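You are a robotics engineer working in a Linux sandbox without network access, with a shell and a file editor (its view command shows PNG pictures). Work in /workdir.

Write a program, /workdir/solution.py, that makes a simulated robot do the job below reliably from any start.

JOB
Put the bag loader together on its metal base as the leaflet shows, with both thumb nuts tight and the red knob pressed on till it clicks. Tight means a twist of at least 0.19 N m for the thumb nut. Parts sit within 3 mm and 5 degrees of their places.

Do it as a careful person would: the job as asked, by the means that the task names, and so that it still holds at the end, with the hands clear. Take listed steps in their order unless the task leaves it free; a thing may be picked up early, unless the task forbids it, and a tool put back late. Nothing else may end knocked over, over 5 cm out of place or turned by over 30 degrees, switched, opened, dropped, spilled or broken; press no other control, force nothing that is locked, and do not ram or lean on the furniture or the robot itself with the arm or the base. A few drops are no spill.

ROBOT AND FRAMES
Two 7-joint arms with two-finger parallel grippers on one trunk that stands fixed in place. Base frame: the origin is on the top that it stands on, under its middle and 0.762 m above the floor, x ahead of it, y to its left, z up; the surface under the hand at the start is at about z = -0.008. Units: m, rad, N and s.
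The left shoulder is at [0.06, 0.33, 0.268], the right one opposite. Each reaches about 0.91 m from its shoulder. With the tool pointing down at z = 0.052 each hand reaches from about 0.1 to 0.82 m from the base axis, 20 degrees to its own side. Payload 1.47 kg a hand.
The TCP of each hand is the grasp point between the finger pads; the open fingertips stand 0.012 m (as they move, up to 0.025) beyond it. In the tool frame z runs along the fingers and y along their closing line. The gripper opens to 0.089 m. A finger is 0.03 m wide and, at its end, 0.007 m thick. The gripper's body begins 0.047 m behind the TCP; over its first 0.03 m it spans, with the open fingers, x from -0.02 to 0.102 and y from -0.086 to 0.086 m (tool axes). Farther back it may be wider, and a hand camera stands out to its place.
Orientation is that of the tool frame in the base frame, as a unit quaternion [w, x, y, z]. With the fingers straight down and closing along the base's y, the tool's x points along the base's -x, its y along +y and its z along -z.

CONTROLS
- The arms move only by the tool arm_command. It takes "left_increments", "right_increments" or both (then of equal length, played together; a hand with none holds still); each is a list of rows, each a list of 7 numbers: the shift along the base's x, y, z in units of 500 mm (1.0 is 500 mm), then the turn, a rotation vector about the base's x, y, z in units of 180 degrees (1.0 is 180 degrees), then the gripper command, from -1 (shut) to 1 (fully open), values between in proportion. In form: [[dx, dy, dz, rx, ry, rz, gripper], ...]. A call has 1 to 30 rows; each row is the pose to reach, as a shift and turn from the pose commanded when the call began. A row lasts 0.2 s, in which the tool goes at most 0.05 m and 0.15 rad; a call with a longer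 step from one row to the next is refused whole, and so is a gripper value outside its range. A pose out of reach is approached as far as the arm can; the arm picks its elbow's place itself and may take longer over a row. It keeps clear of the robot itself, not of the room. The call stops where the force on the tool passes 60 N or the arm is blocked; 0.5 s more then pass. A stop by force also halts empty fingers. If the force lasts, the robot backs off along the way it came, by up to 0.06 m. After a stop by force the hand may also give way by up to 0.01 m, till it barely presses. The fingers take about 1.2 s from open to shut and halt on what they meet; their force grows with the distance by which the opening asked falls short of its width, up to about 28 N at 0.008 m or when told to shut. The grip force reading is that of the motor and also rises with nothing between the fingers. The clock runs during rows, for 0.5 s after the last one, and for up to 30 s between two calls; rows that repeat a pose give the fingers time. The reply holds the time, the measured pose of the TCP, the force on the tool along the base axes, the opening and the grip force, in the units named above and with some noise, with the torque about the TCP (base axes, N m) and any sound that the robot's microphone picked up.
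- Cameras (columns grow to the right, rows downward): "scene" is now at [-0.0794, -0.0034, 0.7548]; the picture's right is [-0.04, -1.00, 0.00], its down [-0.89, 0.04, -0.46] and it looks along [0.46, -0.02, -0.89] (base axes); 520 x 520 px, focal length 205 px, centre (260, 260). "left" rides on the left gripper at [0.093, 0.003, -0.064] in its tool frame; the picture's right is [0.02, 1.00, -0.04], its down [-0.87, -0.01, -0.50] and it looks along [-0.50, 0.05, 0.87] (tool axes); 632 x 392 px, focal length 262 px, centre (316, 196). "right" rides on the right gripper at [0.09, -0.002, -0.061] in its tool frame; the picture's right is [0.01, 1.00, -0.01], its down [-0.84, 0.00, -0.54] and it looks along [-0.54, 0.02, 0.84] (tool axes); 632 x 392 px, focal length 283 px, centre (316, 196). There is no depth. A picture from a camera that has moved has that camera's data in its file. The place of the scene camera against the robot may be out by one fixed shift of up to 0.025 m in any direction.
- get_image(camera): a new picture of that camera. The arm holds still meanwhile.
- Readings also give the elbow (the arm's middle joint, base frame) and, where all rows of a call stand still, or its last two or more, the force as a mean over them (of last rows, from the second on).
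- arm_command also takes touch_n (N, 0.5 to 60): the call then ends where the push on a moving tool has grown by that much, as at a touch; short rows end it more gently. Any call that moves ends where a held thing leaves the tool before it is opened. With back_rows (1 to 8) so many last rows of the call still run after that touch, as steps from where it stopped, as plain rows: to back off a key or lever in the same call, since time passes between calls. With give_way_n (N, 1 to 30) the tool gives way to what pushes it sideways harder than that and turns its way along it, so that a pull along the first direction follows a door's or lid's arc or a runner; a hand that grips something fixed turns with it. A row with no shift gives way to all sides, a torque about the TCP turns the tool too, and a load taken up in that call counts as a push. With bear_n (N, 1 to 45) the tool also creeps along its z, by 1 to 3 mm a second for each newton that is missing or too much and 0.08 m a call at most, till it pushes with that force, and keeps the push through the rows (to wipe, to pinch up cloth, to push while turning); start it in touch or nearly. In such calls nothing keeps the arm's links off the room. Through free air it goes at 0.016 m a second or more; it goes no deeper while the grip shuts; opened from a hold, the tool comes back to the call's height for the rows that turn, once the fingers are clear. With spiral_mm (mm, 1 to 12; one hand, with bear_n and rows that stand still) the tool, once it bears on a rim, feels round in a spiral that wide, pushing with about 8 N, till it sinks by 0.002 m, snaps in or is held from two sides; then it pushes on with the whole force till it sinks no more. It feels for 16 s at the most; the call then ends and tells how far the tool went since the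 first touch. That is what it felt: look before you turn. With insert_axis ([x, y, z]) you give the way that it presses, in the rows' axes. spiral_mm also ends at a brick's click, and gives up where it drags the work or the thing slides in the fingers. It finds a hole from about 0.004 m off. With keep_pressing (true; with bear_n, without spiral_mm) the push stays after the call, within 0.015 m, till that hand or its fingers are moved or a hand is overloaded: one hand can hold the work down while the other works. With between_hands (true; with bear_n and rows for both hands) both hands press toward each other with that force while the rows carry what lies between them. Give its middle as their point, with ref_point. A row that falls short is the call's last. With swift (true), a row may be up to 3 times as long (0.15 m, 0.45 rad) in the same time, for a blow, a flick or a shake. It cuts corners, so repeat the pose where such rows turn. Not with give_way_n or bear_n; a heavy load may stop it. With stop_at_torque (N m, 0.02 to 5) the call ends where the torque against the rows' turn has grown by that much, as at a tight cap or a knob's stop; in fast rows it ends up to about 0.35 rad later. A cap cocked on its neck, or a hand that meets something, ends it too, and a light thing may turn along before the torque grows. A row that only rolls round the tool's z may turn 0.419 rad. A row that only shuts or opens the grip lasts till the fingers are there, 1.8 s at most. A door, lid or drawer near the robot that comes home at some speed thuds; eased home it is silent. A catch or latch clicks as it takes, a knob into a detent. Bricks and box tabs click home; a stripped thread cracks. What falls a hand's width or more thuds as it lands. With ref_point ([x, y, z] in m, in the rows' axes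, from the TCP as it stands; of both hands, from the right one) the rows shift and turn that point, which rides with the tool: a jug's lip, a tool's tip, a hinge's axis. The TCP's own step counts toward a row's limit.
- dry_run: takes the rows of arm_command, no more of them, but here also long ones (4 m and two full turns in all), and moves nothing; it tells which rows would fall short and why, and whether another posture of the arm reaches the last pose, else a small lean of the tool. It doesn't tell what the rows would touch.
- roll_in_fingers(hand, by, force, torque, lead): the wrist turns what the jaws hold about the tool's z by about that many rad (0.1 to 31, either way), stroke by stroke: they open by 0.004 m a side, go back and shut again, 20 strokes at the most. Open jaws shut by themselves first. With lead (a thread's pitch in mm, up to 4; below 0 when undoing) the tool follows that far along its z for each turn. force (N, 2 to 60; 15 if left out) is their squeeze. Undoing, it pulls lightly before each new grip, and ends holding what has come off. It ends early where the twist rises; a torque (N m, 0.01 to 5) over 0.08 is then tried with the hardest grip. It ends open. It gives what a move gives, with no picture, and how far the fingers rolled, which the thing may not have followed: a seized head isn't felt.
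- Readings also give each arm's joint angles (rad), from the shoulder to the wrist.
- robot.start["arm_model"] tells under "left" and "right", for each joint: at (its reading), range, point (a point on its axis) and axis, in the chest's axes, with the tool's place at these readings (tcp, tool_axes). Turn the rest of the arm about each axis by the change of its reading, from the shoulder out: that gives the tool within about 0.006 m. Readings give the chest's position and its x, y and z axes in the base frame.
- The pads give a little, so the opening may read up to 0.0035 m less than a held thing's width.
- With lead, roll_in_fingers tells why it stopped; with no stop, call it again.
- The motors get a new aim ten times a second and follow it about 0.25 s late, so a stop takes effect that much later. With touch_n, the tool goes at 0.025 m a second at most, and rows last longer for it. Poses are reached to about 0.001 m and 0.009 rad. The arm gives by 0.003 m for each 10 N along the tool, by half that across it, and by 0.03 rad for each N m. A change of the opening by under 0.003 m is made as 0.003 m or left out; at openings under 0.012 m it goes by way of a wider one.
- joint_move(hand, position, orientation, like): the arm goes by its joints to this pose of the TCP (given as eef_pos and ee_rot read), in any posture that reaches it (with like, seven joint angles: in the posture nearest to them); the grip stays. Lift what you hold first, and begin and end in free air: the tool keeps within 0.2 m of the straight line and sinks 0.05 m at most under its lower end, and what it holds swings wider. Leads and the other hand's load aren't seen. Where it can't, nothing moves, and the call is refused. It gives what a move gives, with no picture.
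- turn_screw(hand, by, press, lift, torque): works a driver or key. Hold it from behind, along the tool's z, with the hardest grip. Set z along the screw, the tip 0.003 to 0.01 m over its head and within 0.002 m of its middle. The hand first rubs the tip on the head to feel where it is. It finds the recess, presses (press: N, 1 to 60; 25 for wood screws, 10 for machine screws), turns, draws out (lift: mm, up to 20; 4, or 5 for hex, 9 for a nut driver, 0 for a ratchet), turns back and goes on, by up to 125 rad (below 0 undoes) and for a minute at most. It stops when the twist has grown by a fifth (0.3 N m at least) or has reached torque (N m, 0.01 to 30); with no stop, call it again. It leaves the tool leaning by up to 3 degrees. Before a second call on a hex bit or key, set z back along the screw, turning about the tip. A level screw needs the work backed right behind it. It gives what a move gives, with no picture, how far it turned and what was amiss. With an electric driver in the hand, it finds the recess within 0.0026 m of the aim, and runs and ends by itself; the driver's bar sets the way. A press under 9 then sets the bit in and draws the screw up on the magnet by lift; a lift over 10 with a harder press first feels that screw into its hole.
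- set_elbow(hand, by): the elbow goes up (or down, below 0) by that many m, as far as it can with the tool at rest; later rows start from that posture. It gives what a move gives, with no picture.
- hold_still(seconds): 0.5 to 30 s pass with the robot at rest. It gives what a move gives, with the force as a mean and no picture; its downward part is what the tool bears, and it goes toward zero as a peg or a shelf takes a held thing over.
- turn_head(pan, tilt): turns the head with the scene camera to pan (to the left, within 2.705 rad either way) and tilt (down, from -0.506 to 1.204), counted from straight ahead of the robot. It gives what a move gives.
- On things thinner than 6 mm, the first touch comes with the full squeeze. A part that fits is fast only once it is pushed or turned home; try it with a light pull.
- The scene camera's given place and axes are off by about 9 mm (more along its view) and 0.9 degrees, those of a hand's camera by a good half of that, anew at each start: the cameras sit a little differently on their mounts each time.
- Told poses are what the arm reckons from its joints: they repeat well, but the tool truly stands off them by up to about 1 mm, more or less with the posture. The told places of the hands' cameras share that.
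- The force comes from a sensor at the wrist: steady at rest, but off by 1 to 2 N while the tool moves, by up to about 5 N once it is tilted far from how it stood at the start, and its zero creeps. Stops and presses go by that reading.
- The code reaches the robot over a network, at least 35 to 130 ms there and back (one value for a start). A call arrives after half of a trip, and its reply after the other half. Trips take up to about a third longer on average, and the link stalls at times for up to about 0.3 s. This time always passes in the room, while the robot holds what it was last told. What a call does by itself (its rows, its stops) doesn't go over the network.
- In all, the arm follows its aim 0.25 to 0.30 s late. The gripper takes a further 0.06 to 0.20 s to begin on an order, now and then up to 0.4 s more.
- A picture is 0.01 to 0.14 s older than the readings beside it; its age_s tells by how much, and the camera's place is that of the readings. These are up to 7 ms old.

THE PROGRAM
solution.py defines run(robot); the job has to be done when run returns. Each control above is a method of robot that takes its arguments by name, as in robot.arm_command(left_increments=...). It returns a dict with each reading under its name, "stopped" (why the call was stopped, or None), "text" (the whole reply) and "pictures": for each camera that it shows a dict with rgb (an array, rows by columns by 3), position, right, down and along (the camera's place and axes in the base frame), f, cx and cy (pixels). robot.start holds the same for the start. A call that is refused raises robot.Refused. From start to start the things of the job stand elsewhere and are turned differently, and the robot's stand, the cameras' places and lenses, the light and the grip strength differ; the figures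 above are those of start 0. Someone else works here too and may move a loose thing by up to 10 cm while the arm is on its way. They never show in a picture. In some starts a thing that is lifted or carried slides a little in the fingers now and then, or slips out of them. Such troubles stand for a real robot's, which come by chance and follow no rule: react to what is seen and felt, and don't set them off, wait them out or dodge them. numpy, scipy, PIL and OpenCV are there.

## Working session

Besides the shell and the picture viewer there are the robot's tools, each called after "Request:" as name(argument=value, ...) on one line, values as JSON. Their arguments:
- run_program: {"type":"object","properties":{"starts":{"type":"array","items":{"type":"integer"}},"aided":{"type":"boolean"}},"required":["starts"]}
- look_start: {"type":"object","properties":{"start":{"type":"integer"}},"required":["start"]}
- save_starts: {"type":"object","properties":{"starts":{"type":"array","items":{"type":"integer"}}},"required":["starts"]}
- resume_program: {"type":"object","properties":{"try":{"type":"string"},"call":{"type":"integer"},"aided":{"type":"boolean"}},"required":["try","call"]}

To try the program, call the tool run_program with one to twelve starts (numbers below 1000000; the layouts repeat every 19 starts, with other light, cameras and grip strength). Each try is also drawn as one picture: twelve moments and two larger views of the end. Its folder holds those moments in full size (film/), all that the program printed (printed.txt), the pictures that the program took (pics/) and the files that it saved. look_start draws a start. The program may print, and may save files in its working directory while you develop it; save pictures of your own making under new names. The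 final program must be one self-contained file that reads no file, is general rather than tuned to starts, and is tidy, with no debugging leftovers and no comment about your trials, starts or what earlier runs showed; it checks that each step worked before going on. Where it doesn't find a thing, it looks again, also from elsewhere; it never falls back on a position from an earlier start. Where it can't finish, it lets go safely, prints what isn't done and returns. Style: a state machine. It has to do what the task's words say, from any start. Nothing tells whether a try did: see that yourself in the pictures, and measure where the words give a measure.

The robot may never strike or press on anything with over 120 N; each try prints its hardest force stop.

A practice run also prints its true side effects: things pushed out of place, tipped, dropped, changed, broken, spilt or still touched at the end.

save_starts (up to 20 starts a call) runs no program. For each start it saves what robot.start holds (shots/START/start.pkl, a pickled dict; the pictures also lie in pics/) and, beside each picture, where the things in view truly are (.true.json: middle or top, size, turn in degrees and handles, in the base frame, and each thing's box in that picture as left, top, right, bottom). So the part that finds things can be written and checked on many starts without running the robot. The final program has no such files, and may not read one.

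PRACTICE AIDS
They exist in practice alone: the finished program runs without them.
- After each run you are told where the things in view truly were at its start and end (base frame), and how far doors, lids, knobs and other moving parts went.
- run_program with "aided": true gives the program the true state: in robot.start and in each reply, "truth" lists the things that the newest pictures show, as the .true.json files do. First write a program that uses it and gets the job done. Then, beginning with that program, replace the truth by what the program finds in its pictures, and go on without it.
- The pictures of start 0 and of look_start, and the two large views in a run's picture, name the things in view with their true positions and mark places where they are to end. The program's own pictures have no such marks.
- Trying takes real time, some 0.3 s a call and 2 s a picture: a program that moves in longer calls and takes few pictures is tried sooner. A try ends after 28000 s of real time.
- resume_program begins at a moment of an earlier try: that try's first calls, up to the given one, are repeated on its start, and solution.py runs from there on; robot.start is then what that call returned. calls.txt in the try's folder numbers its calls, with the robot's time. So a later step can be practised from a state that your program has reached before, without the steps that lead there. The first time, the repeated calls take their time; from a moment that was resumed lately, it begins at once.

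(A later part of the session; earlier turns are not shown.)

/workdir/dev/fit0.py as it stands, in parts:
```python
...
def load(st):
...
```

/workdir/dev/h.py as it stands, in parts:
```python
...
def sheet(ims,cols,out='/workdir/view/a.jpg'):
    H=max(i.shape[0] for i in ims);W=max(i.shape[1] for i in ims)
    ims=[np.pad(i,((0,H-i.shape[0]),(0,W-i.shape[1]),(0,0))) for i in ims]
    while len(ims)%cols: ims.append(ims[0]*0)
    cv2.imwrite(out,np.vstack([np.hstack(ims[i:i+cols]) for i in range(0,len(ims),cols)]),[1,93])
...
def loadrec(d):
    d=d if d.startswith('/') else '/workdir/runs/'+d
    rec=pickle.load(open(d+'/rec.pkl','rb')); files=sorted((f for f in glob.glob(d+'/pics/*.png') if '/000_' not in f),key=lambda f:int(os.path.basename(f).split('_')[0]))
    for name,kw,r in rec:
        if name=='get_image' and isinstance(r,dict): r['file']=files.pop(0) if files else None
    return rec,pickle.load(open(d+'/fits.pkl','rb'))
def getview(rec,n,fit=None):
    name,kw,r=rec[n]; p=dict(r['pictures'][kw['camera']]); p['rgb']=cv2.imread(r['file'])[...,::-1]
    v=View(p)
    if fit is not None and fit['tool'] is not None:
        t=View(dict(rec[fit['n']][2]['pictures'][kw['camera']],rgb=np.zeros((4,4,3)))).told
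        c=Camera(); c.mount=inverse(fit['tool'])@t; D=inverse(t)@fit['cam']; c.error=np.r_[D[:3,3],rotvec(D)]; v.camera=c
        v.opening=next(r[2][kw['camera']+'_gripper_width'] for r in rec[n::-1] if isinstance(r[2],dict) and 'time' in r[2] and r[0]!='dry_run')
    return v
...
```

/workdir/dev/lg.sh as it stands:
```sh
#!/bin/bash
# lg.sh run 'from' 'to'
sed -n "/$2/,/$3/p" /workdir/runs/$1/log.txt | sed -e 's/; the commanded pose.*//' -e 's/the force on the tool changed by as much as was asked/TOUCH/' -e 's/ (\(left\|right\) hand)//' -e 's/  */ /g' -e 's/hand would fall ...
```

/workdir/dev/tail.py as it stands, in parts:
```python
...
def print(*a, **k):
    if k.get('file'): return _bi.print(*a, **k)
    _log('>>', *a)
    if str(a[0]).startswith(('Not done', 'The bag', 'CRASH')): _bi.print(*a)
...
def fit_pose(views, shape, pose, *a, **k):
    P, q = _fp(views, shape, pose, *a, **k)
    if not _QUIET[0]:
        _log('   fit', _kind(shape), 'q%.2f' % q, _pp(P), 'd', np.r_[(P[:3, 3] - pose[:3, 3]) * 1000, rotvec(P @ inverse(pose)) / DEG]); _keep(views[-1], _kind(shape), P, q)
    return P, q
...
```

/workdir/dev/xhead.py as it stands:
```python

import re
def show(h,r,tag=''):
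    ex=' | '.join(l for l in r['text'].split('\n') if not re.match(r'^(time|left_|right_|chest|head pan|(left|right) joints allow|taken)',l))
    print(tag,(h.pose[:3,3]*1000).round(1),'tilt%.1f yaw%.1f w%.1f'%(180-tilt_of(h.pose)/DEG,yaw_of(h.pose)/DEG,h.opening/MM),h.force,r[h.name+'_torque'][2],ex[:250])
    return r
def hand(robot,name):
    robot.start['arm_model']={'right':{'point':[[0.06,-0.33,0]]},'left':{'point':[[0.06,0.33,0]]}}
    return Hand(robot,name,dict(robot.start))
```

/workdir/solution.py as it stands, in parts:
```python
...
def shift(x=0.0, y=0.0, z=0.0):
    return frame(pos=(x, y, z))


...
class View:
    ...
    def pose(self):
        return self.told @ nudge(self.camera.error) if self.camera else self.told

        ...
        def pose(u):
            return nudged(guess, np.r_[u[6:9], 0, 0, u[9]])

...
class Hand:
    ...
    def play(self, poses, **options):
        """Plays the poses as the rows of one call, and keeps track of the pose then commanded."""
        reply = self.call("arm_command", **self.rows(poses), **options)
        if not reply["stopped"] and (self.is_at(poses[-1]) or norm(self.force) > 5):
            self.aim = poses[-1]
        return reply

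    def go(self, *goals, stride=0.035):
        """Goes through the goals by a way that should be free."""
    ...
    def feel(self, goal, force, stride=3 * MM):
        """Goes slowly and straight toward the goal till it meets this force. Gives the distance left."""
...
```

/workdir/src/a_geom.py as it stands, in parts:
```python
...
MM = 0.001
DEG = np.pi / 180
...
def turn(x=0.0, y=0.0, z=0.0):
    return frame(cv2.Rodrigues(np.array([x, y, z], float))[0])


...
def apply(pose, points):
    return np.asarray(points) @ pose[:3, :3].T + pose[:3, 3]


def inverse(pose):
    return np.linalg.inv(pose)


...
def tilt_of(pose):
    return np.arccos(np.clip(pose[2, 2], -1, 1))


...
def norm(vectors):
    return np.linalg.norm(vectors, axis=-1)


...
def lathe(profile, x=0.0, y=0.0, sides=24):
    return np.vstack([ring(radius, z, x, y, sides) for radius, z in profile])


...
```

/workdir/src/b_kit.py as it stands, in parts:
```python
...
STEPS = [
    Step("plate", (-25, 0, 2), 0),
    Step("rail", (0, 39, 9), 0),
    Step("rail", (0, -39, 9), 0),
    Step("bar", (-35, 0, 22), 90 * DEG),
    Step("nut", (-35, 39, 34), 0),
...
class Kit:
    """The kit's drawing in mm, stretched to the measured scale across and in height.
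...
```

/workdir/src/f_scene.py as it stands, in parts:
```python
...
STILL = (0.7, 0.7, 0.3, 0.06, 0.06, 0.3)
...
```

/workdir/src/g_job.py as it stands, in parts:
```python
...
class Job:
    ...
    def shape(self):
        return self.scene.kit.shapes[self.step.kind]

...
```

View /workdir/view/a.jpg

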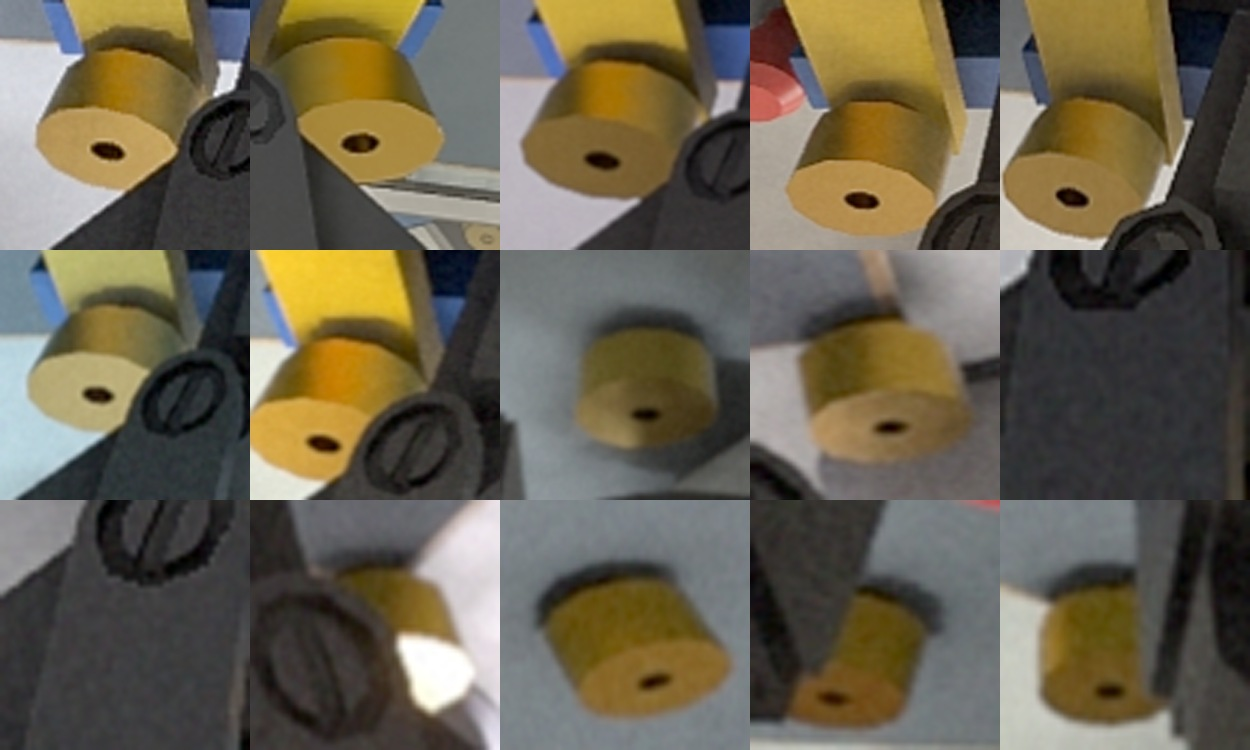

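```bash
cd /workdir && cat > dev/t16.py <<'E'
exec(open('/workdir/dev/h.py').read())
S=[]
for d in sorted(glob.glob('/workdir/runs/01[45]*')):
    rec,fits=loadrec(d); seen=set()
    for f in fits:
        if f['kind']=='nut' and f['q']>.47 and f['n'] not in seen and norm(f['cam'][:3,3]-f['pose'][:3,3])<.16 and tilt_of(f['pose'])<.02:
            seen.add(f['n']); S.append((getview(rec,f['n'],f),f))
            if len(seen)>4: break
print(len(S))
K={}
def test(pieces,hole):
    out=[]
    for v,f in S:
        kit=K.setdefault(f['s'],None) or Kit(*f['s']); K[f['s']]=kit
        sh=kit.shape([apply(turn(z=15*DEG),lathe(p,sides=12)) for p in pieces],[(hole,8,0)],'yellow')
        out.append(fit_pose([v],sh,f['pose'],STILL,1*MM)[1])
    print(pieces,hole,'%.3f'%np.mean(out))
for z in(-3,-3.5,-4,-4.5,-5): test([[(14,z),(14,8)]],3.3)
for h in(2.8,3,3.15): test([[(14,-4),(14,8)]],h)
for r in(6,7,8,9,10): test([[(14,-4),(14,8)],[(r,-8),(r,-4)]],3)
E
python3 dev/t16.py; ls view runs/002_start1/pics runs/003_start0/pics | head -70
```

```text
40
[[(14, -3), (14, 8)]] 3.3 0.686
[[(14, -3.5), (14, 8)]] 3.3 0.656
[[(14, -4), (14, 8)]] 3.3 0.618
[[(14, -4.5), (14, 8)]] 3.3 0.596
[[(14, -5), (14, 8)]] 3.3 0.579
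[[(14, -4), (14, 8)]] 2.8 0.595
[[(14, -4), (14, 8)]] 3 0.634
[[(14, -4), (14, 8)]] 3.15 0.638
[[(14, -4), (14, 8)], [(6, -8), (6, -4)]] 3 0.634
[[(14, -4), (14, 8)], [(7, -8), (7, -4)]] 3 0.634
[[(14, -4), (14, 8)], [(8, -8), (8, -4)]] 3 0.634
[[(14, -4), (14, 8)], [(9, -8), (9, -4)]] 3 0.634
[[(14, -4), (14, 8)], [(10, -8), (10, -4)]] 3 0.634
runs/002_start1/pics:
000_left.json
000_left.png
000_right.json
000_right.png
000_scene.json
000_scene.png

runs/003_start0/pics:
000_left.json
000_left.png
000_right.json
000_right.png
000_scene.json
000_scene.png
003_right.json
003_right.png
006_right.json
006_right.png
008_right.json
008_right.png
010_right.json
010_right.png
012_right.json
012_right.png
015_right.json
015_right.png
017_right.json
017_right.png
019_right.json
019_right.png
021_right.json
021_right.png
024_right.json
024_right.png
029_right.json
029_right.png
033_right.json
033_right.png
038_right.json
038_right.png
042_right.json
042_right.png
047_right.json
047_right.png
052_right.json
052_right.png
057_right.json
057_right.png

view:
a.jpg
b.jpg
m0.png
m1.png
```

```bash
cd /workdir && sed -i '/^for z in/,$d' dev/t16.py && cat >> dev/t16.py <<'E'
for z in(-1.5,-2,-2.5,-2.75,-3): test([[(14,z),(14,8)]],3.1)
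for r in(8,9,10,11): test([[(14,-3),(14,8)],[(r,-8),(r,-3)]],3.1)
E
python3 dev/t16.py; cat > dev/t17.py <<'E'
exec(open('/workdir/dev/h.py').read())
C=[]
for d in sorted(glob.glob('/workdir/runs/01[2-5]*')):
    rec,fits=loadrec(d)
    for n,(name,kw,r) in enumerate(rec):
        if name!='get_image' or kw['camera']=='scene' or not r.get('file'): continue
        p=r['pictures'][kw['camera']]
        for t in r.get('truth',[]):
            if t['name']=='thumb nut' and t['tilt']>8:
                e=np.array(t['centre'])-p['position']; z=e@p['along']
                if z<.03: continue
                u=np.array([e@p['right'],e@p['down']])/z*p['f']+(p['cx'],p['cy']); el=np.degrees(np.arcsin(-e[2]/norm(e)))
                if 20<u[0]<610 and 20<u[1]<370: C.append((norm(e),el,norm(e),d,n,u,r['file'],0.03*p['f']/z,t['tilt']))
C.sort(key=lambda c:c[0]); ims=[]; seen=collections.Counter()
for c in C:
    key=(c[3][-3:],round(c[1]/4),round(c[2]*30),round(c[5][0]/50))
    seen[key]+=1
    if seen[key]>1: continue
    print(c[3][-10:],c[4],round(c[1]),round(c[2],2),c[8],end='; ')
    im=cv2.getRectSubPix(cv2.imread(c[6]),(int(2*c[7]),)*2,tuple(c[5])); ims.append(cv2.resize((255*(im/255.)**.7).astype(np.uint8),(250,250),interpolation=cv2.INTER_CUBIC)[::-1,::-1])
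    if len(ims)==10: break
sheet(ims,5)
E
python3 dev/t17.py
```

```text
40
[[(14, -1.5), (14, 8)]] 3.1 0.619
[[(14, -2), (14, 8)]] 3.1 0.661
[[(14, -2.5), (14, 8)]] 3.1 0.699
[[(14, -2.75), (14, 8)]] 3.1 0.710
[[(14, -3), (14, 8)]] 3.1 0.707
[[(14, -3), (14, 8)], [(8, -8), (8, -3)]] 3.1 0.707
[[(14, -3), (14, 8)], [(9, -8), (9, -3)]] 3.1 0.707
[[(14, -3), (14, 8)], [(10, -8), (10, -3)]] 3.1 0.703
[[(14, -3), (14, 8)], [(11, -8), (11, -3)]] 3.1 0.682
015_start0 249 54 0.14 16; 015_start0 274 64 0.14 16; 012_start0 259 67 0.15 16; 015_start1 305 63 0.15 15; 015_start0 261 48 0.15 16; 015_start5 306 40 0.15 13; 015_start5 242 64 0.2 13; 012_start0 254 67 0.2 16; 012_start0 252 66 0.2 16; 015_start1 238 67 0.21 15; 
```

View /workdir/view/a.jpg

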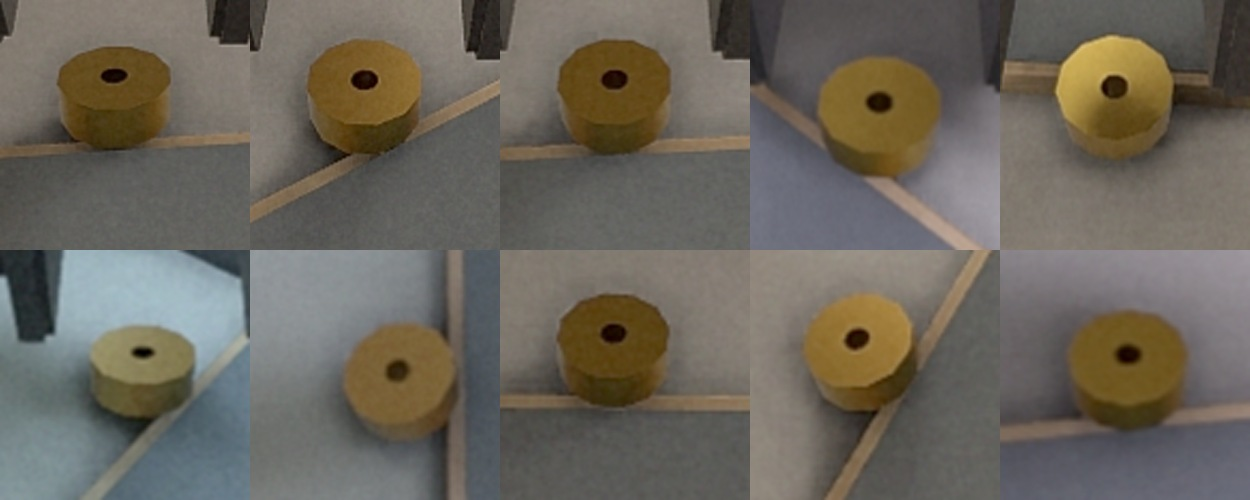

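```bash
cd /workdir && dev/lg.sh 015_start5 '== choose 5' '== recover' 135 | grep -v 'img\| see \(push\|knob\)\|touch_n: 8\|n2 d.0. 0. 0' | sed -e 's/F \[[^]]*\]//' | head -75
```

```text
== choose 5 cpu 34
225 dry r right : row 4 (row 4: joint 2, 4 at its end (1 is at the shoulder); short by 0.057 m and 0.0 rad; another posture of the arm 
226 dry r right : row 5 (row 5: joint 2, 4 at its end (1 is at the shoulder); short by 0.057 m and 0.0 rad; another posture of the arm 
227 dry r right : row 4 (row 4: joint 2, 4 at its end (1 is at the shoulder); short by 0.057 m and 0.0 rad; another posture of the arm 
228 dry r right : row 5 (row 5: joint 2, 4 at its end (1 is at the shoulder); short by 0.057 m and 0.0 rad; another posture of the arm 
229 dry r right : row 4 (row 4: joint 2, 4 at its end (1 is at the shoulder); short by 0.057 m and 0.0 rad; no clear posture reaches th
230 dry r right : row 4, 5, 6 (row 4: the arm would meet the robots body; short by 0.012 m and 0.105 rad; no clear posture reaches the 
231 dry r right : row 3, 4 (row 3: the arm would meet the robots body; short by 0.015 m and 0.0 rad; no clear posture reaches the last 
232 dry r right : row 6 (row 6: joint 2, 4 at its end (1 is at the shoulder); short by 0.057 m and 0.0 rad; no clear posture reaches th
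233 dry r right : row 5 (row 5: joint 2, 4 at its end (1 is at the shoulder); short by 0.057 m and 0.0 rad; another posture of the arm 
234 t526 r n15 d[ -15.4 -411.8 119.2] p [ 278.9 -470.8 260. ]  w88.7 g0 q7 -0.8 
235 dry l left : row 3, 4, 5 (row 3: the arm would meet the other arm; short by 0.017 m and 0.017 rad; no clear posture reaches the las
236 dry r right : row 6, 7 (row 6: joint 4, 7 at its end (1 is at the shoulder); short by 0.017 m and 0.0 rad; no clear posture reaches
237 dry l ok
== inspect 5 cpu 34
238 dry l left : row 4, 5 (row 4: the arm would meet the other arm; short by 0.0 m and 0.244 rad; another posture of the arm reaches th
239 dry l ok
240 t531 l n23 d[ -57.7 -706.2 -122.4] p [ 222.6 -236.3 137. ]  w88.7 g0 q7 0.7 
241 t533 l n5 d[ -8.2 -100.9 -17.5] p [ 214.3 -337.1 119.4]  w88.7 g0 q7 1.0 
243 t536 l n11 d[0. 0. 0.] p [ 214.4 -337.2 120.4]  w88.7 g0 q7 -0.0 
 see nut q0.63 [ 213.2 -335.4 0.2] yaw -5.5 tilt 14.4
== choose 5 cpu 37
245 t544 l n23 d[ 54.9 672.6 123.2] p [269. 335.6 243. ]  w88.7 g0 q7 -0.8 
246 t546 l n5 d[ 11. 134.5 16.7] p [279.9 470.2 260.4]  w88.7 g0 q7 -1.0 
247 dry r right : row 4 (row 4: the arm would meet the robots body; short by 0.02 m and 0.0 rad; another posture of the arm reaches the
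248 dry r right : row 4 (row 4: the arm would meet the robots body; short by 0.019 m and 0.0 rad; another posture of the arm reaches th
249 dry r right : row 5 (row 5: the arm would meet the robots body; short by 0.012 m and 0.0 rad; another posture of the arm reaches th
250 dry r right : row 4 (row 4: the arm would meet the robots body; short by 0.019 m and 0.0 rad; another posture of the arm reaches th
251 dry r right : row 5 (row 5: the arm would meet the robots body; short by 0.012 m and 0.0 rad; another posture of the arm reaches th
252 dry r right : row 5 (row 5: the arm would meet the robots body; short by 0.034 m and 0.0 rad; no clear posture reaches the last pos
253 dry r right : row 6 (row 6: the arm would meet the robots body; short by 0.034 m and 0.0 rad; no clear posture reaches the last pos
254 dry r right : row 5 (row 5: the arm would meet the robots body; short by 0.019 m and 0.0 rad; another posture of the arm reaches th
255 dry r right : row 6 (row 6: the arm would meet the robots body; short by 0.019 m and 0.0 rad; another posture of the arm reaches th
256 dry r right : row 5, 6 (row 5: the arm would meet the robots body; short by 0.03 m and 0.0 rad; no clear posture reaches the last p
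257 dry r right : row 5, 6, 7 (row 5: the arm would meet the robots body; short by 0.009 m and 1.1 rad; another posture of the arm reac
258 dry l left : row 2, 3, 4 (row 2: the arm is stretched; short by 0.056 m and 0.035 rad; no clear posture reaches the last pose from 
259 dry l left : row 2, 3, 4 (row 2: the arm is stretched; short by 0.057 m and 0.017 rad; no clear posture reaches the last pose from 
260 dry l left : row 3, 4, 5 (row 3: the arm is stretched; short by 0.056 m and 0.087 rad; no clear posture reaches the last pose from 
261 dry l left : row 2, 3, 4 (row 2: the arm is stretched; short by 0.058 m and 0.035 rad; no clear posture reaches the last pose from 
262 dry l left : row 3, 4, 5 (row 3: the arm is stretched; short by 0.058 m and 0.105 rad; no clear posture reaches the last pose from 
263 dry l left : row 3, 4, 5 (row 3: the arm is stretched; short by 0.057 m and 0.07 rad; no clear posture reaches the last pose from h
264 dry l left : row 4, 5, 6 (row 4: the arm is stretched; short by 0.059 m and 0.157 rad; no clear posture reaches the last pose from 
265 dry l left : row 4, 5, 6 (row 4: the arm would meet the other arm; short by 0.085 m and 0.279 rad; no clear posture reaches the las
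266 dry l left : row 3, 4, 5 (row 3: the arm is stretched; short by 0.057 m and 0.105 rad; no clear posture reaches the last pose from 
267 dry l left : row 5, 6, 7 (row 5: the arm would meet the other arm; short by 0.045 m and 1.152 rad; no clear posture reaches the las
268 dry r right : row 4, 5, 6 (row 4: the arm would meet the robots body; short by 0.013 m and 0.192 rad; no clear posture reaches the 
269 dry l left : row 4, 5, 6 (row 4: the arm is stretched; short by 0.056 m and 0.122 rad; no clear posture reaches the last pose from 
270 dry l left : row 6, 7, 8 (row 6: the arm is stretched; short by 0.036 m and 1.1 rad; no clear posture reaches the last pose from he
271 dry r ok
== inspect 5 cpu 41
272 dry r ok
273 t555 r n9 d[ -47.3 135.4 -130.1] p [ 232.2 -334.8 129.8]  w88.7 g0 q7 0.1 
275 t558 r n11 d[0. 0. 0.] p [ 232.5 -334.9 129.8]  w88.7 g0 q7 -0.8 
 see nut q0.58 [ 213.9 -335.7 0.4] yaw -2.2 tilt 12.8
== choose 5 cpu 43
277 dry r right : row 4 (row 4: joint 2, 4 at its end (1 is at the shoulder); short by 0.042 m and 0.0 rad; no clear posture reaches th
278 dry r right : row 4 (row 4: joint 2, 4 at its end (1 is at the shoulder); short by 0.042 m and 0.0 rad; another posture of the arm 
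279 dry r right : row 5 (row 5: joint 2, 4 at its end (1 is at the shoulder); short by 0.042 m and 0.0 rad; another posture of the arm 
280 dry r right : row 3, 4 (row 3: the arm would meet the robots body; short by 0.009 m and 0.0 rad; no clear posture reaches the last 
281 dry r right : row 5 (row 5: joint 2, 4 at its end (1 is at the shoulder); short by 0.042 m and 0.0 rad; another posture of the arm 
282 dry r right : row 5 (row 5: joint 2, 4 at its end (1 is at the shoulder); short by 0.041 m and 0.0 rad; another posture of the arm 
283 dry r right : row 6 (row 6: joint 2, 4 at its end (1 is at the shoulder); short by 0.042 m and 0.0 rad; another posture of the arm 
284 dry r right : row 5, 6 (row 5: the arm would meet the robots body; short by 0.01 m and 0.0 rad; no clear posture reaches the last p
285 dry r right : row 7 (row 7: joint 2, 4 at its end (1 is at the shoulder); short by 0.041 m and 0.0 rad; no clear posture reaches th
286 dry r right : row 3, 4, 5 (row 3: the arm would meet the robots body; short by 0.002 m and 0.122 rad; no clear posture reaches the 
287 dry r right : row 5, 6, 7 (row 5: the arm would meet the robots body; short by 0.002 m and 1.187 rad; another posture of the arm re
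288 t564 r n7 d[ 47.3 -135.4 130.1] p [ 279.5 -471.2 259.8]  w88.7 g0 q7 -0.8 
289 dry l left : row 2, 3, 4 (row 2: the arm is stretched; short by 0.044 m and 0.035 rad; no clear posture reaches the last pose from 
290 dry l left : row 3, 4, 5 (row 3: the arm would meet the other arm; short by 0.056 m and 0.087 rad; no clear posture reaches the las
291 dry l left : row 2, 3, 4 (row 2: the arm is stretched; short by 0.044 m and 0.017 rad; no clear posture reaches the last pose from 
292 dry l left : row 3, 4, 5 (row 3: the arm is stretched; short by 0.045 m and 0.087 rad; no clear posture reaches the last pose from 
293 dry l left : row 2, 3, 4 (row 2: the arm is stretched; short by 0.044 m and 0.035 rad; no clear posture reaches the last pose from 
294 dry l left : row 4, 5, 6 (row 4: the arm is stretched; short by 0.046 m and 0.122 rad; no clear posture reaches the last pose from 
295 dry l left : row 3, 4, 5 (row 3: the arm is stretched; short by 0.045 m and 0.052 rad; no clear posture reaches the last pose from 
296 dry l left : row 4, 5, 6 (row 4: the arm would meet the other arm; short by 0.102 m and 0.332 rad; no clear posture reaches the las
```

```bash
cd /workdir && dev/lg.sh 015_start8 '== choose 2' 'has moved' 215 | grep -v 'img\| see \(push\|knob\|nut\|bar\)\|touch_n: 8\|n2 d.0. 0. 0' | sed -e 's/F \[[^]]*\]//' | head -50
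```

```text
== choose 2 cpu 25
109 dry r right : row 2, 3, 4 (row 2: the arm would meet the other arm; short by 0.032 m and 0.052 rad; no clear posture reaches the last pose from here)
110 dry r right : row 4, 5, 6 (row 4: the arm would meet the other arm; short by 0.035 m and 0.384 rad; no clear posture reaches the last pose from here)
111 t185 r n16 d[ 23.6 -476.6 126.3] p [ 279.3 -470.4 259.6]  w88.8 g0 q7 -1.0 
112 dry l left : row 3, 4, 5 (row 3: the arm would meet the robots body; short by 0.124 m and 0.611 rad; no clear posture reaches the last pose from here)
113 dry l left : row 3, 4, 5 (row 3: the arm would meet the robots body; short by 0.068 m and 0.401 rad; no clear posture reaches the last pose from here)
114 dry r right : row 2, 3, 4 (row 2: the arm would meet the other arm; short by 0.024 m and 0.017 rad; another posture of the arm reaches the last pose)
115 dry r ok
== inspect 2 cpu 25
116 dry r right : row 4, 5, 6 (row 4: the arm would meet the other arm; short by 0.049 m and 0.122 rad; another posture of the arm reaches the last pose)
117 dry r right : row 2, 3, 4 (row 2: the arm would meet the other arm; short by 0.031 m and 0.035 rad; another posture of the arm reaches the last pose)
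118 dry r right : row 3, 4 (row 3: the arm would meet the other arm; short by 0.043 m and 0.087 rad; another posture of the arm reaches the last pose)
119 dry r right : row 2, 3 (row 2: the arm would meet the other arm; short by 0.023 m and 0.017 rad; another posture of the arm reaches the last pose)
120 dry r ok
121 t191 r n22 d[-102.7 632. -105.5] p [176.8 161.4 154.3]  w88.8 g0 q7 -0.7 
123 t192 r n5 d[-42.1 29.4 -16.4] p [134.6 191.4 137.6]  w88.8 g0 q7 -0.7 
 see rail q0.75 [155.9 242.1 16.5] yaw 67.9 tilt 0.0
== choose 2 cpu 28
125 dry r right : row 2, 3, 4 (row 2: the arm would meet the other arm; short by 0.041 m and 0.454 rad; no clear posture reaches the last pose from here)
126 dry r right : row 2, 3, 4, 5, 6, 7 (row 2: the arm would meet the other arm; short by 0.007 m and 0.419 rad; no clear posture reaches the last pose from here)
127 t201 r n22 d[ 144.8 -661.4 121.9] p [ 279.7 -470.3 260. ]  w88.8 g0 q7 -0.9 
128 dry l left : row 3, 4, 5 (row 3: the arm would meet the robots body; short by 0.123 m and 0.611 rad; no clear posture reaches the last pose from here)
129 dry l left : row 3, 4, 5 (row 3: the arm would meet the robots body; short by 0.068 m and 0.401 rad; no clear posture reaches the last pose from here)
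130 dry r right : row 2, 3, 4 (row 2: the arm would meet the other arm; short by 0.022 m and 0.017 rad; another posture of the arm reaches the last pose)
131 dry r ok
== pick 2 cpu 29
133 t208 r n23 d[-145. 660.3 -141.3] p [134.6 190.3 118.9]  w28.9 g0 q7 -0.6 
134 t209 r n2 d[ 0. 0. -19.4] p [134.7 190.2 99.5]  w28.9 g0 q7 -0.8 
 fit rail q0.69 [155.7 241.4 16.8] yaw 67.9 tilt 0.0 d [-0.21 -0.64 0.34 -0. 0. -0.02]
 fit rail q0.72 [156. 241.9 17.2] yaw 67.9 tilt 0.1 d [ 0.01 -0.16 0.71 0. 0.02 -0.01]
139 t221 r n4 d[ 0. 0. 15.] p [151.4 229.9 53.1]  w17.0 g28 q7 0.6 
== carry 2 cpu 29
== set_down 2 cpu 29
140 dry r ok
141 t224 r n16 d[ 4.9 -45.4 13.7] p [156.9 184.1 66.9]  w17.0 g28 q7 1.4 
142 t228 r n13 d[ 0. 0. -34.] {touch_n: 4} p [156. 184.5 38.4]  w17.0 g29 q7 1.6 stopped in row 12: TOUCH
144 t231 r n9 d[-10.1 -5.4 99.7] p [145.8 178.8 137.4]  w25.2 g0 q7 1.5 
== choose 2 cpu 29
145 dry r right : row 2, 3, 4, 5 (row 2: the arm would meet the other arm; short by 0.012 m and 0.384 rad; another posture of the arm reaches the last pose)
146 dry r right : row 2, 3, 4, 5, 6, 7 (row 2: the arm would meet the other arm; short by 0.006 m and 0.681 rad; another posture of the arm reaches the last pose)
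147 t232 r n22 d[ 134.1 -649.2 121.9] p [145.9 178.8 137.3]  w25.2 g0 q7 1.5 right hand out of reach, approached as far as the arm can: row 1 (row 1: the arm would meet the other arm; short by 0.0
148 t234 r n8 d[ 15.8 -76.3 14.4] p [161.6 102.3 151.7]  w25.2 g0 q7 1.9 
>> Trouble: the right hand did not get through
== recover 2 cpu 29
149 t236 r n4 d[-9. -4.9 17.2] p [152.5 97.8 168.9]  w25.2 g0 q7 1.8 
== choose 2 cpu 29
150 dry r ok
== inspect 2 cpu 29
151 dry r ok
152 t240 r n12 d[ 14.8 93.2 -30.8] p [167.5 190.7 138.1]  w88.8 g0 q7 0.8 
```

```bash
cd /workdir && cat src/*.py dev/xhead.py > solution.py && cat >> solution.py <<'E'
def run(robot):
    h=hand(robot,'left'); h.command=-1; P=h.pose
    print([k for k in robot.start if not k.startswith(('left','right'))])
    for off in ((0,0),(1.5,-1),(-4,0)):
        h.go(shift(z=0.008)@P); h.go(shift(off[0]*MM,off[1]*MM,0.005)@P)
        print('left',h.feel(shift(z=-0.02)@h.aim,4)/MM,(h.pose[:3,3]*1000).round(1))
        r=show(h,h.play([h.aim]*2,bear_n=8,spiral_mm=4,insert_axis=[0,0,-1]),str(off)); print(r['time'],r['stopped'])
E
```

```text
(no output)
```

Request:
resume_program(try="runs/015_start2", call=280)

```text
start 2: the program ran to its end; ended at 618 s after 12 calls; force stops 0; side effects: loader nut0 is still touched; picture: runs/016_start2/film.png
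truly, at the start (base frame, m): nose plate middle [0.461, 0.078, 0.023], turned -116.0 degrees; guide rail middle [0.554, 0.29, 0.018], turned 156.0 degrees; guide rail middle [0.263, 0.224, 0.018], turned -136.0 degrees; bridge bar middle [0.234, 0.031, 0.021], turned -106.0 degrees; pusher block middle [0.366, -0.075, 0.026], turned -35.0 degrees; thumb nut middle [0.224, -0.053, 0.017], turned -133.0 degrees; pusher knob middle [0.281, -0.07, 0.022], turned 2.0 degrees; bag loader leaflet middle [0.597, -0.033, 0.141], turned -122.0 degrees; loader base middle [0.334, 0.129, 0.044], turned -123.0 degrees; bag loader kitting board middle [0.371, 0.129, 0.01], turned -123.0 degrees
truly, at the end (base frame, m): nose plate middle [0.347, 0.151, 0.042], turned -123.0 degrees; guide rail middle [0.367, 0.108, 0.05], turned 57.0 degrees; guide rail middle [0.3, 0.151, 0.05], turned 57.0 degrees; bridge bar middle [0.352, 0.16, 0.064], turned -123.0 degrees; pusher block middle [0.366, -0.075, 0.026], turned -35.0 degrees; thumb nut middle [0.386, 0.138, 0.076], turned 17.0 degrees; pusher knob middle [0.281, -0.07, 0.022], turned 2.0 degrees; loader base middle [0.333, 0.13, 0.044], turned -123.0 degrees; bag loader kitting board middle [0.37, 0.13, 0.01], turned -123.0 degrees; bag loader leaflet middle [0.597, -0.033, 0.141], turned -122.0 degrees
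['stopped', 'text', 'time', 'chest position', 'chest axes', 'head pan, tilt', 'stopped in row 5 (left hand)', 'pictures', 'arm_model']
left 15.799999999999994 [321.5 179.6 110.4]
(0, 0) [319.8 181.2 103.6] tilt0.2 yaw-32.9 w28.7 [0.3 0.2 1. ] -0.01 the left tool went since the first touch: [-0.0017, 0.0026, -0.0068] | stopped in row 2 (left hand): it sank and bears again, or is held from two sides; the commanded pose is now the measured one
596.8 stopped in row 2 (left hand): it sank and bears again, or is held from two sides; the commanded pose is now the measured one
left 15.899999999999997 [322.3 179.9 110.5]
(1.5, -1) [318.8 181.9 103.6] tilt0.1 yaw-32.8 w28.7 [0.3 0.1 1.3] -0.01 the left tool went since the first touch: [-0.0044, 0.0028, -0.0068] | stopped in row 2 (left hand): it sank and bears again, or is held from two sides; the commanded pose is now the measured one
610.4 stopped in row 2 (left hand): it sank and bears again, or is held from two sides; the commanded pose is now the measured one
left 15.799999999999994 [316.7 180.3 110.4]
(-4, 0) [318.5 182.  103.5] tilt0.3 yaw-32.9 w28.7 [ 0.5 -0.3  0.9] 0.0 the left tool went since the first touch: [0.0008, 0.0023, -0.0067] | stopped in row 2 (left hand): it sank and bears again, or is held from two sides; the commanded pose is now the measured one
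618.2 stopped in row 2 (left hand): it sank and bears again, or is held from two sides; the commanded pose is now the measured one
```

```bash
cd /workdir && mkdir -p old && cp -r src old/src_015 && python3 - <<'E'
import pickle
rec=pickle.load(open('/workdir/runs/015_start5/rec.pkl','rb'))
r=rec[591][2]; print({k:v for k,v in r.items() if not k.startswith(('left','right','chest','truth','text'))})
rec=pickle.load(open('/workdir/runs/015_start0/rec.pkl','rb'))
for n in (279,350):
    r=rec[n][2]; print({k:v for k,v in r.items() if not k.startswith(('left','right','chest','truth','text'))}, r['right_eef_pos'], len(rec[n][1]['right_increments']))
E
dev/lg.sh 015_start0 '== carry 5' '== survey' 150 | head -4;  dev/lg.sh 015_start0 '== carry 6' '== pick' 150 | grep 'see push\|stopped\|d\[.*g28' | head; cat > dev/t18.py <<'E'
exec(open('/workdir/dev/h.py').read())
for d in sorted(glob.glob('/workdir/runs/01[45]*')):
    rec,fits=loadrec(d); L=open(d+'/log.txt').read().split('\n'); st=None; ns=[]; done={}; row=[]
    for l in L+['== x 0']:
        if l.startswith('=='):
            if st and st[0]=='check' and len(ns)==2:
                F=[f for f in fits if f['n']==ns[-1]]; kit=Kit(*F[0]['s']); B=F[2]['pose']; V=[getview(rec,n,F[0]) for n in ns]
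                done[st[1]]=inverse(B)@F[0]['pose']; q=''
                for k in range(st[1]):
                    cov=[(kit.shapes['base'],B)]+[(kit.shapes[STEPS[j].kind],B@done[j]) for j in done if j!=k]
                    q+='%d'%(10*fit_pose(V,kit.shapes[STEPS[k].kind],B@done[k],STILL,2*MM,cov)[1])
                row.append(q)
            st=(l.split()[1],int(l.split()[2])); ns=[]
        elif re.match(r'\d+ img (l|r)',l): ns.append(int(l.split()[0]))
    print(d[-10:],' '.join(row))
E
python3 dev/t18.py
```

```text
{'stopped': "stopped in row 7 (right hand): the force on the tool changed by as much as was asked; the commanded pose now lies on the row's line, as far along as the tool got", 'time': 1079.6, 'head pan, tilt': [-0.311, 1.086], 'heard': 'snap', 'stops so far': 2, 'stopped in row 7 (right hand)': "the force on the tool changed by as much as was asked; the commanded pose now lies on the row's line, as far along as the tool got", 'pictures': {}}
{'stopped': 'stopped in row 10 (right hand): the held thing left the tool; the commanded pose is now the measured one', 'time': 648.2, 'head pan, tilt': [-0.042, 1.096], 'stopped in row 10 (right hand)': 'the held thing left the tool; the commanded pose is now the measured one', 'pictures': {}} [0.2882, -0.1989, 0.117] 19
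{'stopped': 'stopped in row 5 (right hand): the held thing left the tool; the commanded pose is now the measured one', 'time': 940.0, 'head pan, tilt': [-0.042, 1.096], 'stopped in row 5 (right hand)': 'the held thing left the tool; the commanded pose is now the measured one', 'pictures': {}} [0.3388, -0.1348, 0.1082] 10
== carry 5 cpu 52
278 dry r ok
279 t648 r n19 d[-75. 290.9 79.4] p [ 288.2 -198.9 117. ] F [-0.6, -0.1, -0.1] w0.0 g22 q7 -0.8 stopped in row 10: the held thing left the tool
>> Trouble: stopped in row 10: the held thing left the tool
350 t940 r n10 d[-88.6 71. 64.8] p [ 338.8 -134.8 108.2] F [-0.9, 0.0, 0.0] w0.0 g16 q7 0.7 stopped in row 5: the held thing left the tool
>> Trouble: stopped in row 5: the held thing left the tool
 see pusher q0.78 [ 362.8 -152.5 5.8] yaw 157.0 tilt 0.0; q0.50 [ 38.5 -280.2 -2.9] yaw 173.6 tilt 0.0; q0.41 [ 111.7 -305.6 13.8] yaw 112.7 tilt 90.0
 see pusher q0.76 [ 362.5 -152.8 6.2] yaw 157.0 tilt 0.0
370 t976 r n10 d[-86.2 67.8 64.7] p [276.1 -85. 107.1] F [-0.5, 0.3, -0.4] w27.6 g28 q7 0.7 
372 t977 r n2 d[ 0. -0.1 0. ] p [276. -85.1 106.9] F [-0.8, 0.2, -0.3] w27.6 g28 q7 0.7 
373 t980 r n12 d[ 0. 0. -30.8] {touch_n: 6} p [275.9 -84.7 76.5] F [-0.6, 0.2, -0.5] w27.6 g28 q7 0.7 
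375 t982 r n2 d[-0.3 0.1 0.2] {touch_n: 6} p [276. -84.6 76.7] F [-0.3, 0.4, -0.2] w27.6 g28 q7 0.7 
376 t984 r n12 d[ 0. 0. -21.4] {touch_n: 5} p [275.8 -84.8 59.7] F [-0.6, 0.6, 1.0] w27.6 g28 q7 0.8 stopped in row 11: TOUCH
014_start3  7 76 777 7777 7778 67786 77776 777756 7778667 7777667
015_start0  7 67 677 6767 7767 77776 67686 777767 7768577 7767576
015_start1  7 75 666 6667 6668 76676 76665 666755
015_start2  6 66 657 6666 5666 66665 66665 777876 7777767 7777767
015_start4  7 65 666 3643 3642 36515 25415
015_start5  7 77 677 6777 6778 76676 76676 667766 6677667
015_start6  6 56 566 6667 6667 77685 77777 776857 7767677 7767677
015_start7 
015_start8  7 66 766 6667 6667 67676 67675 667756 6766667 6766667
```

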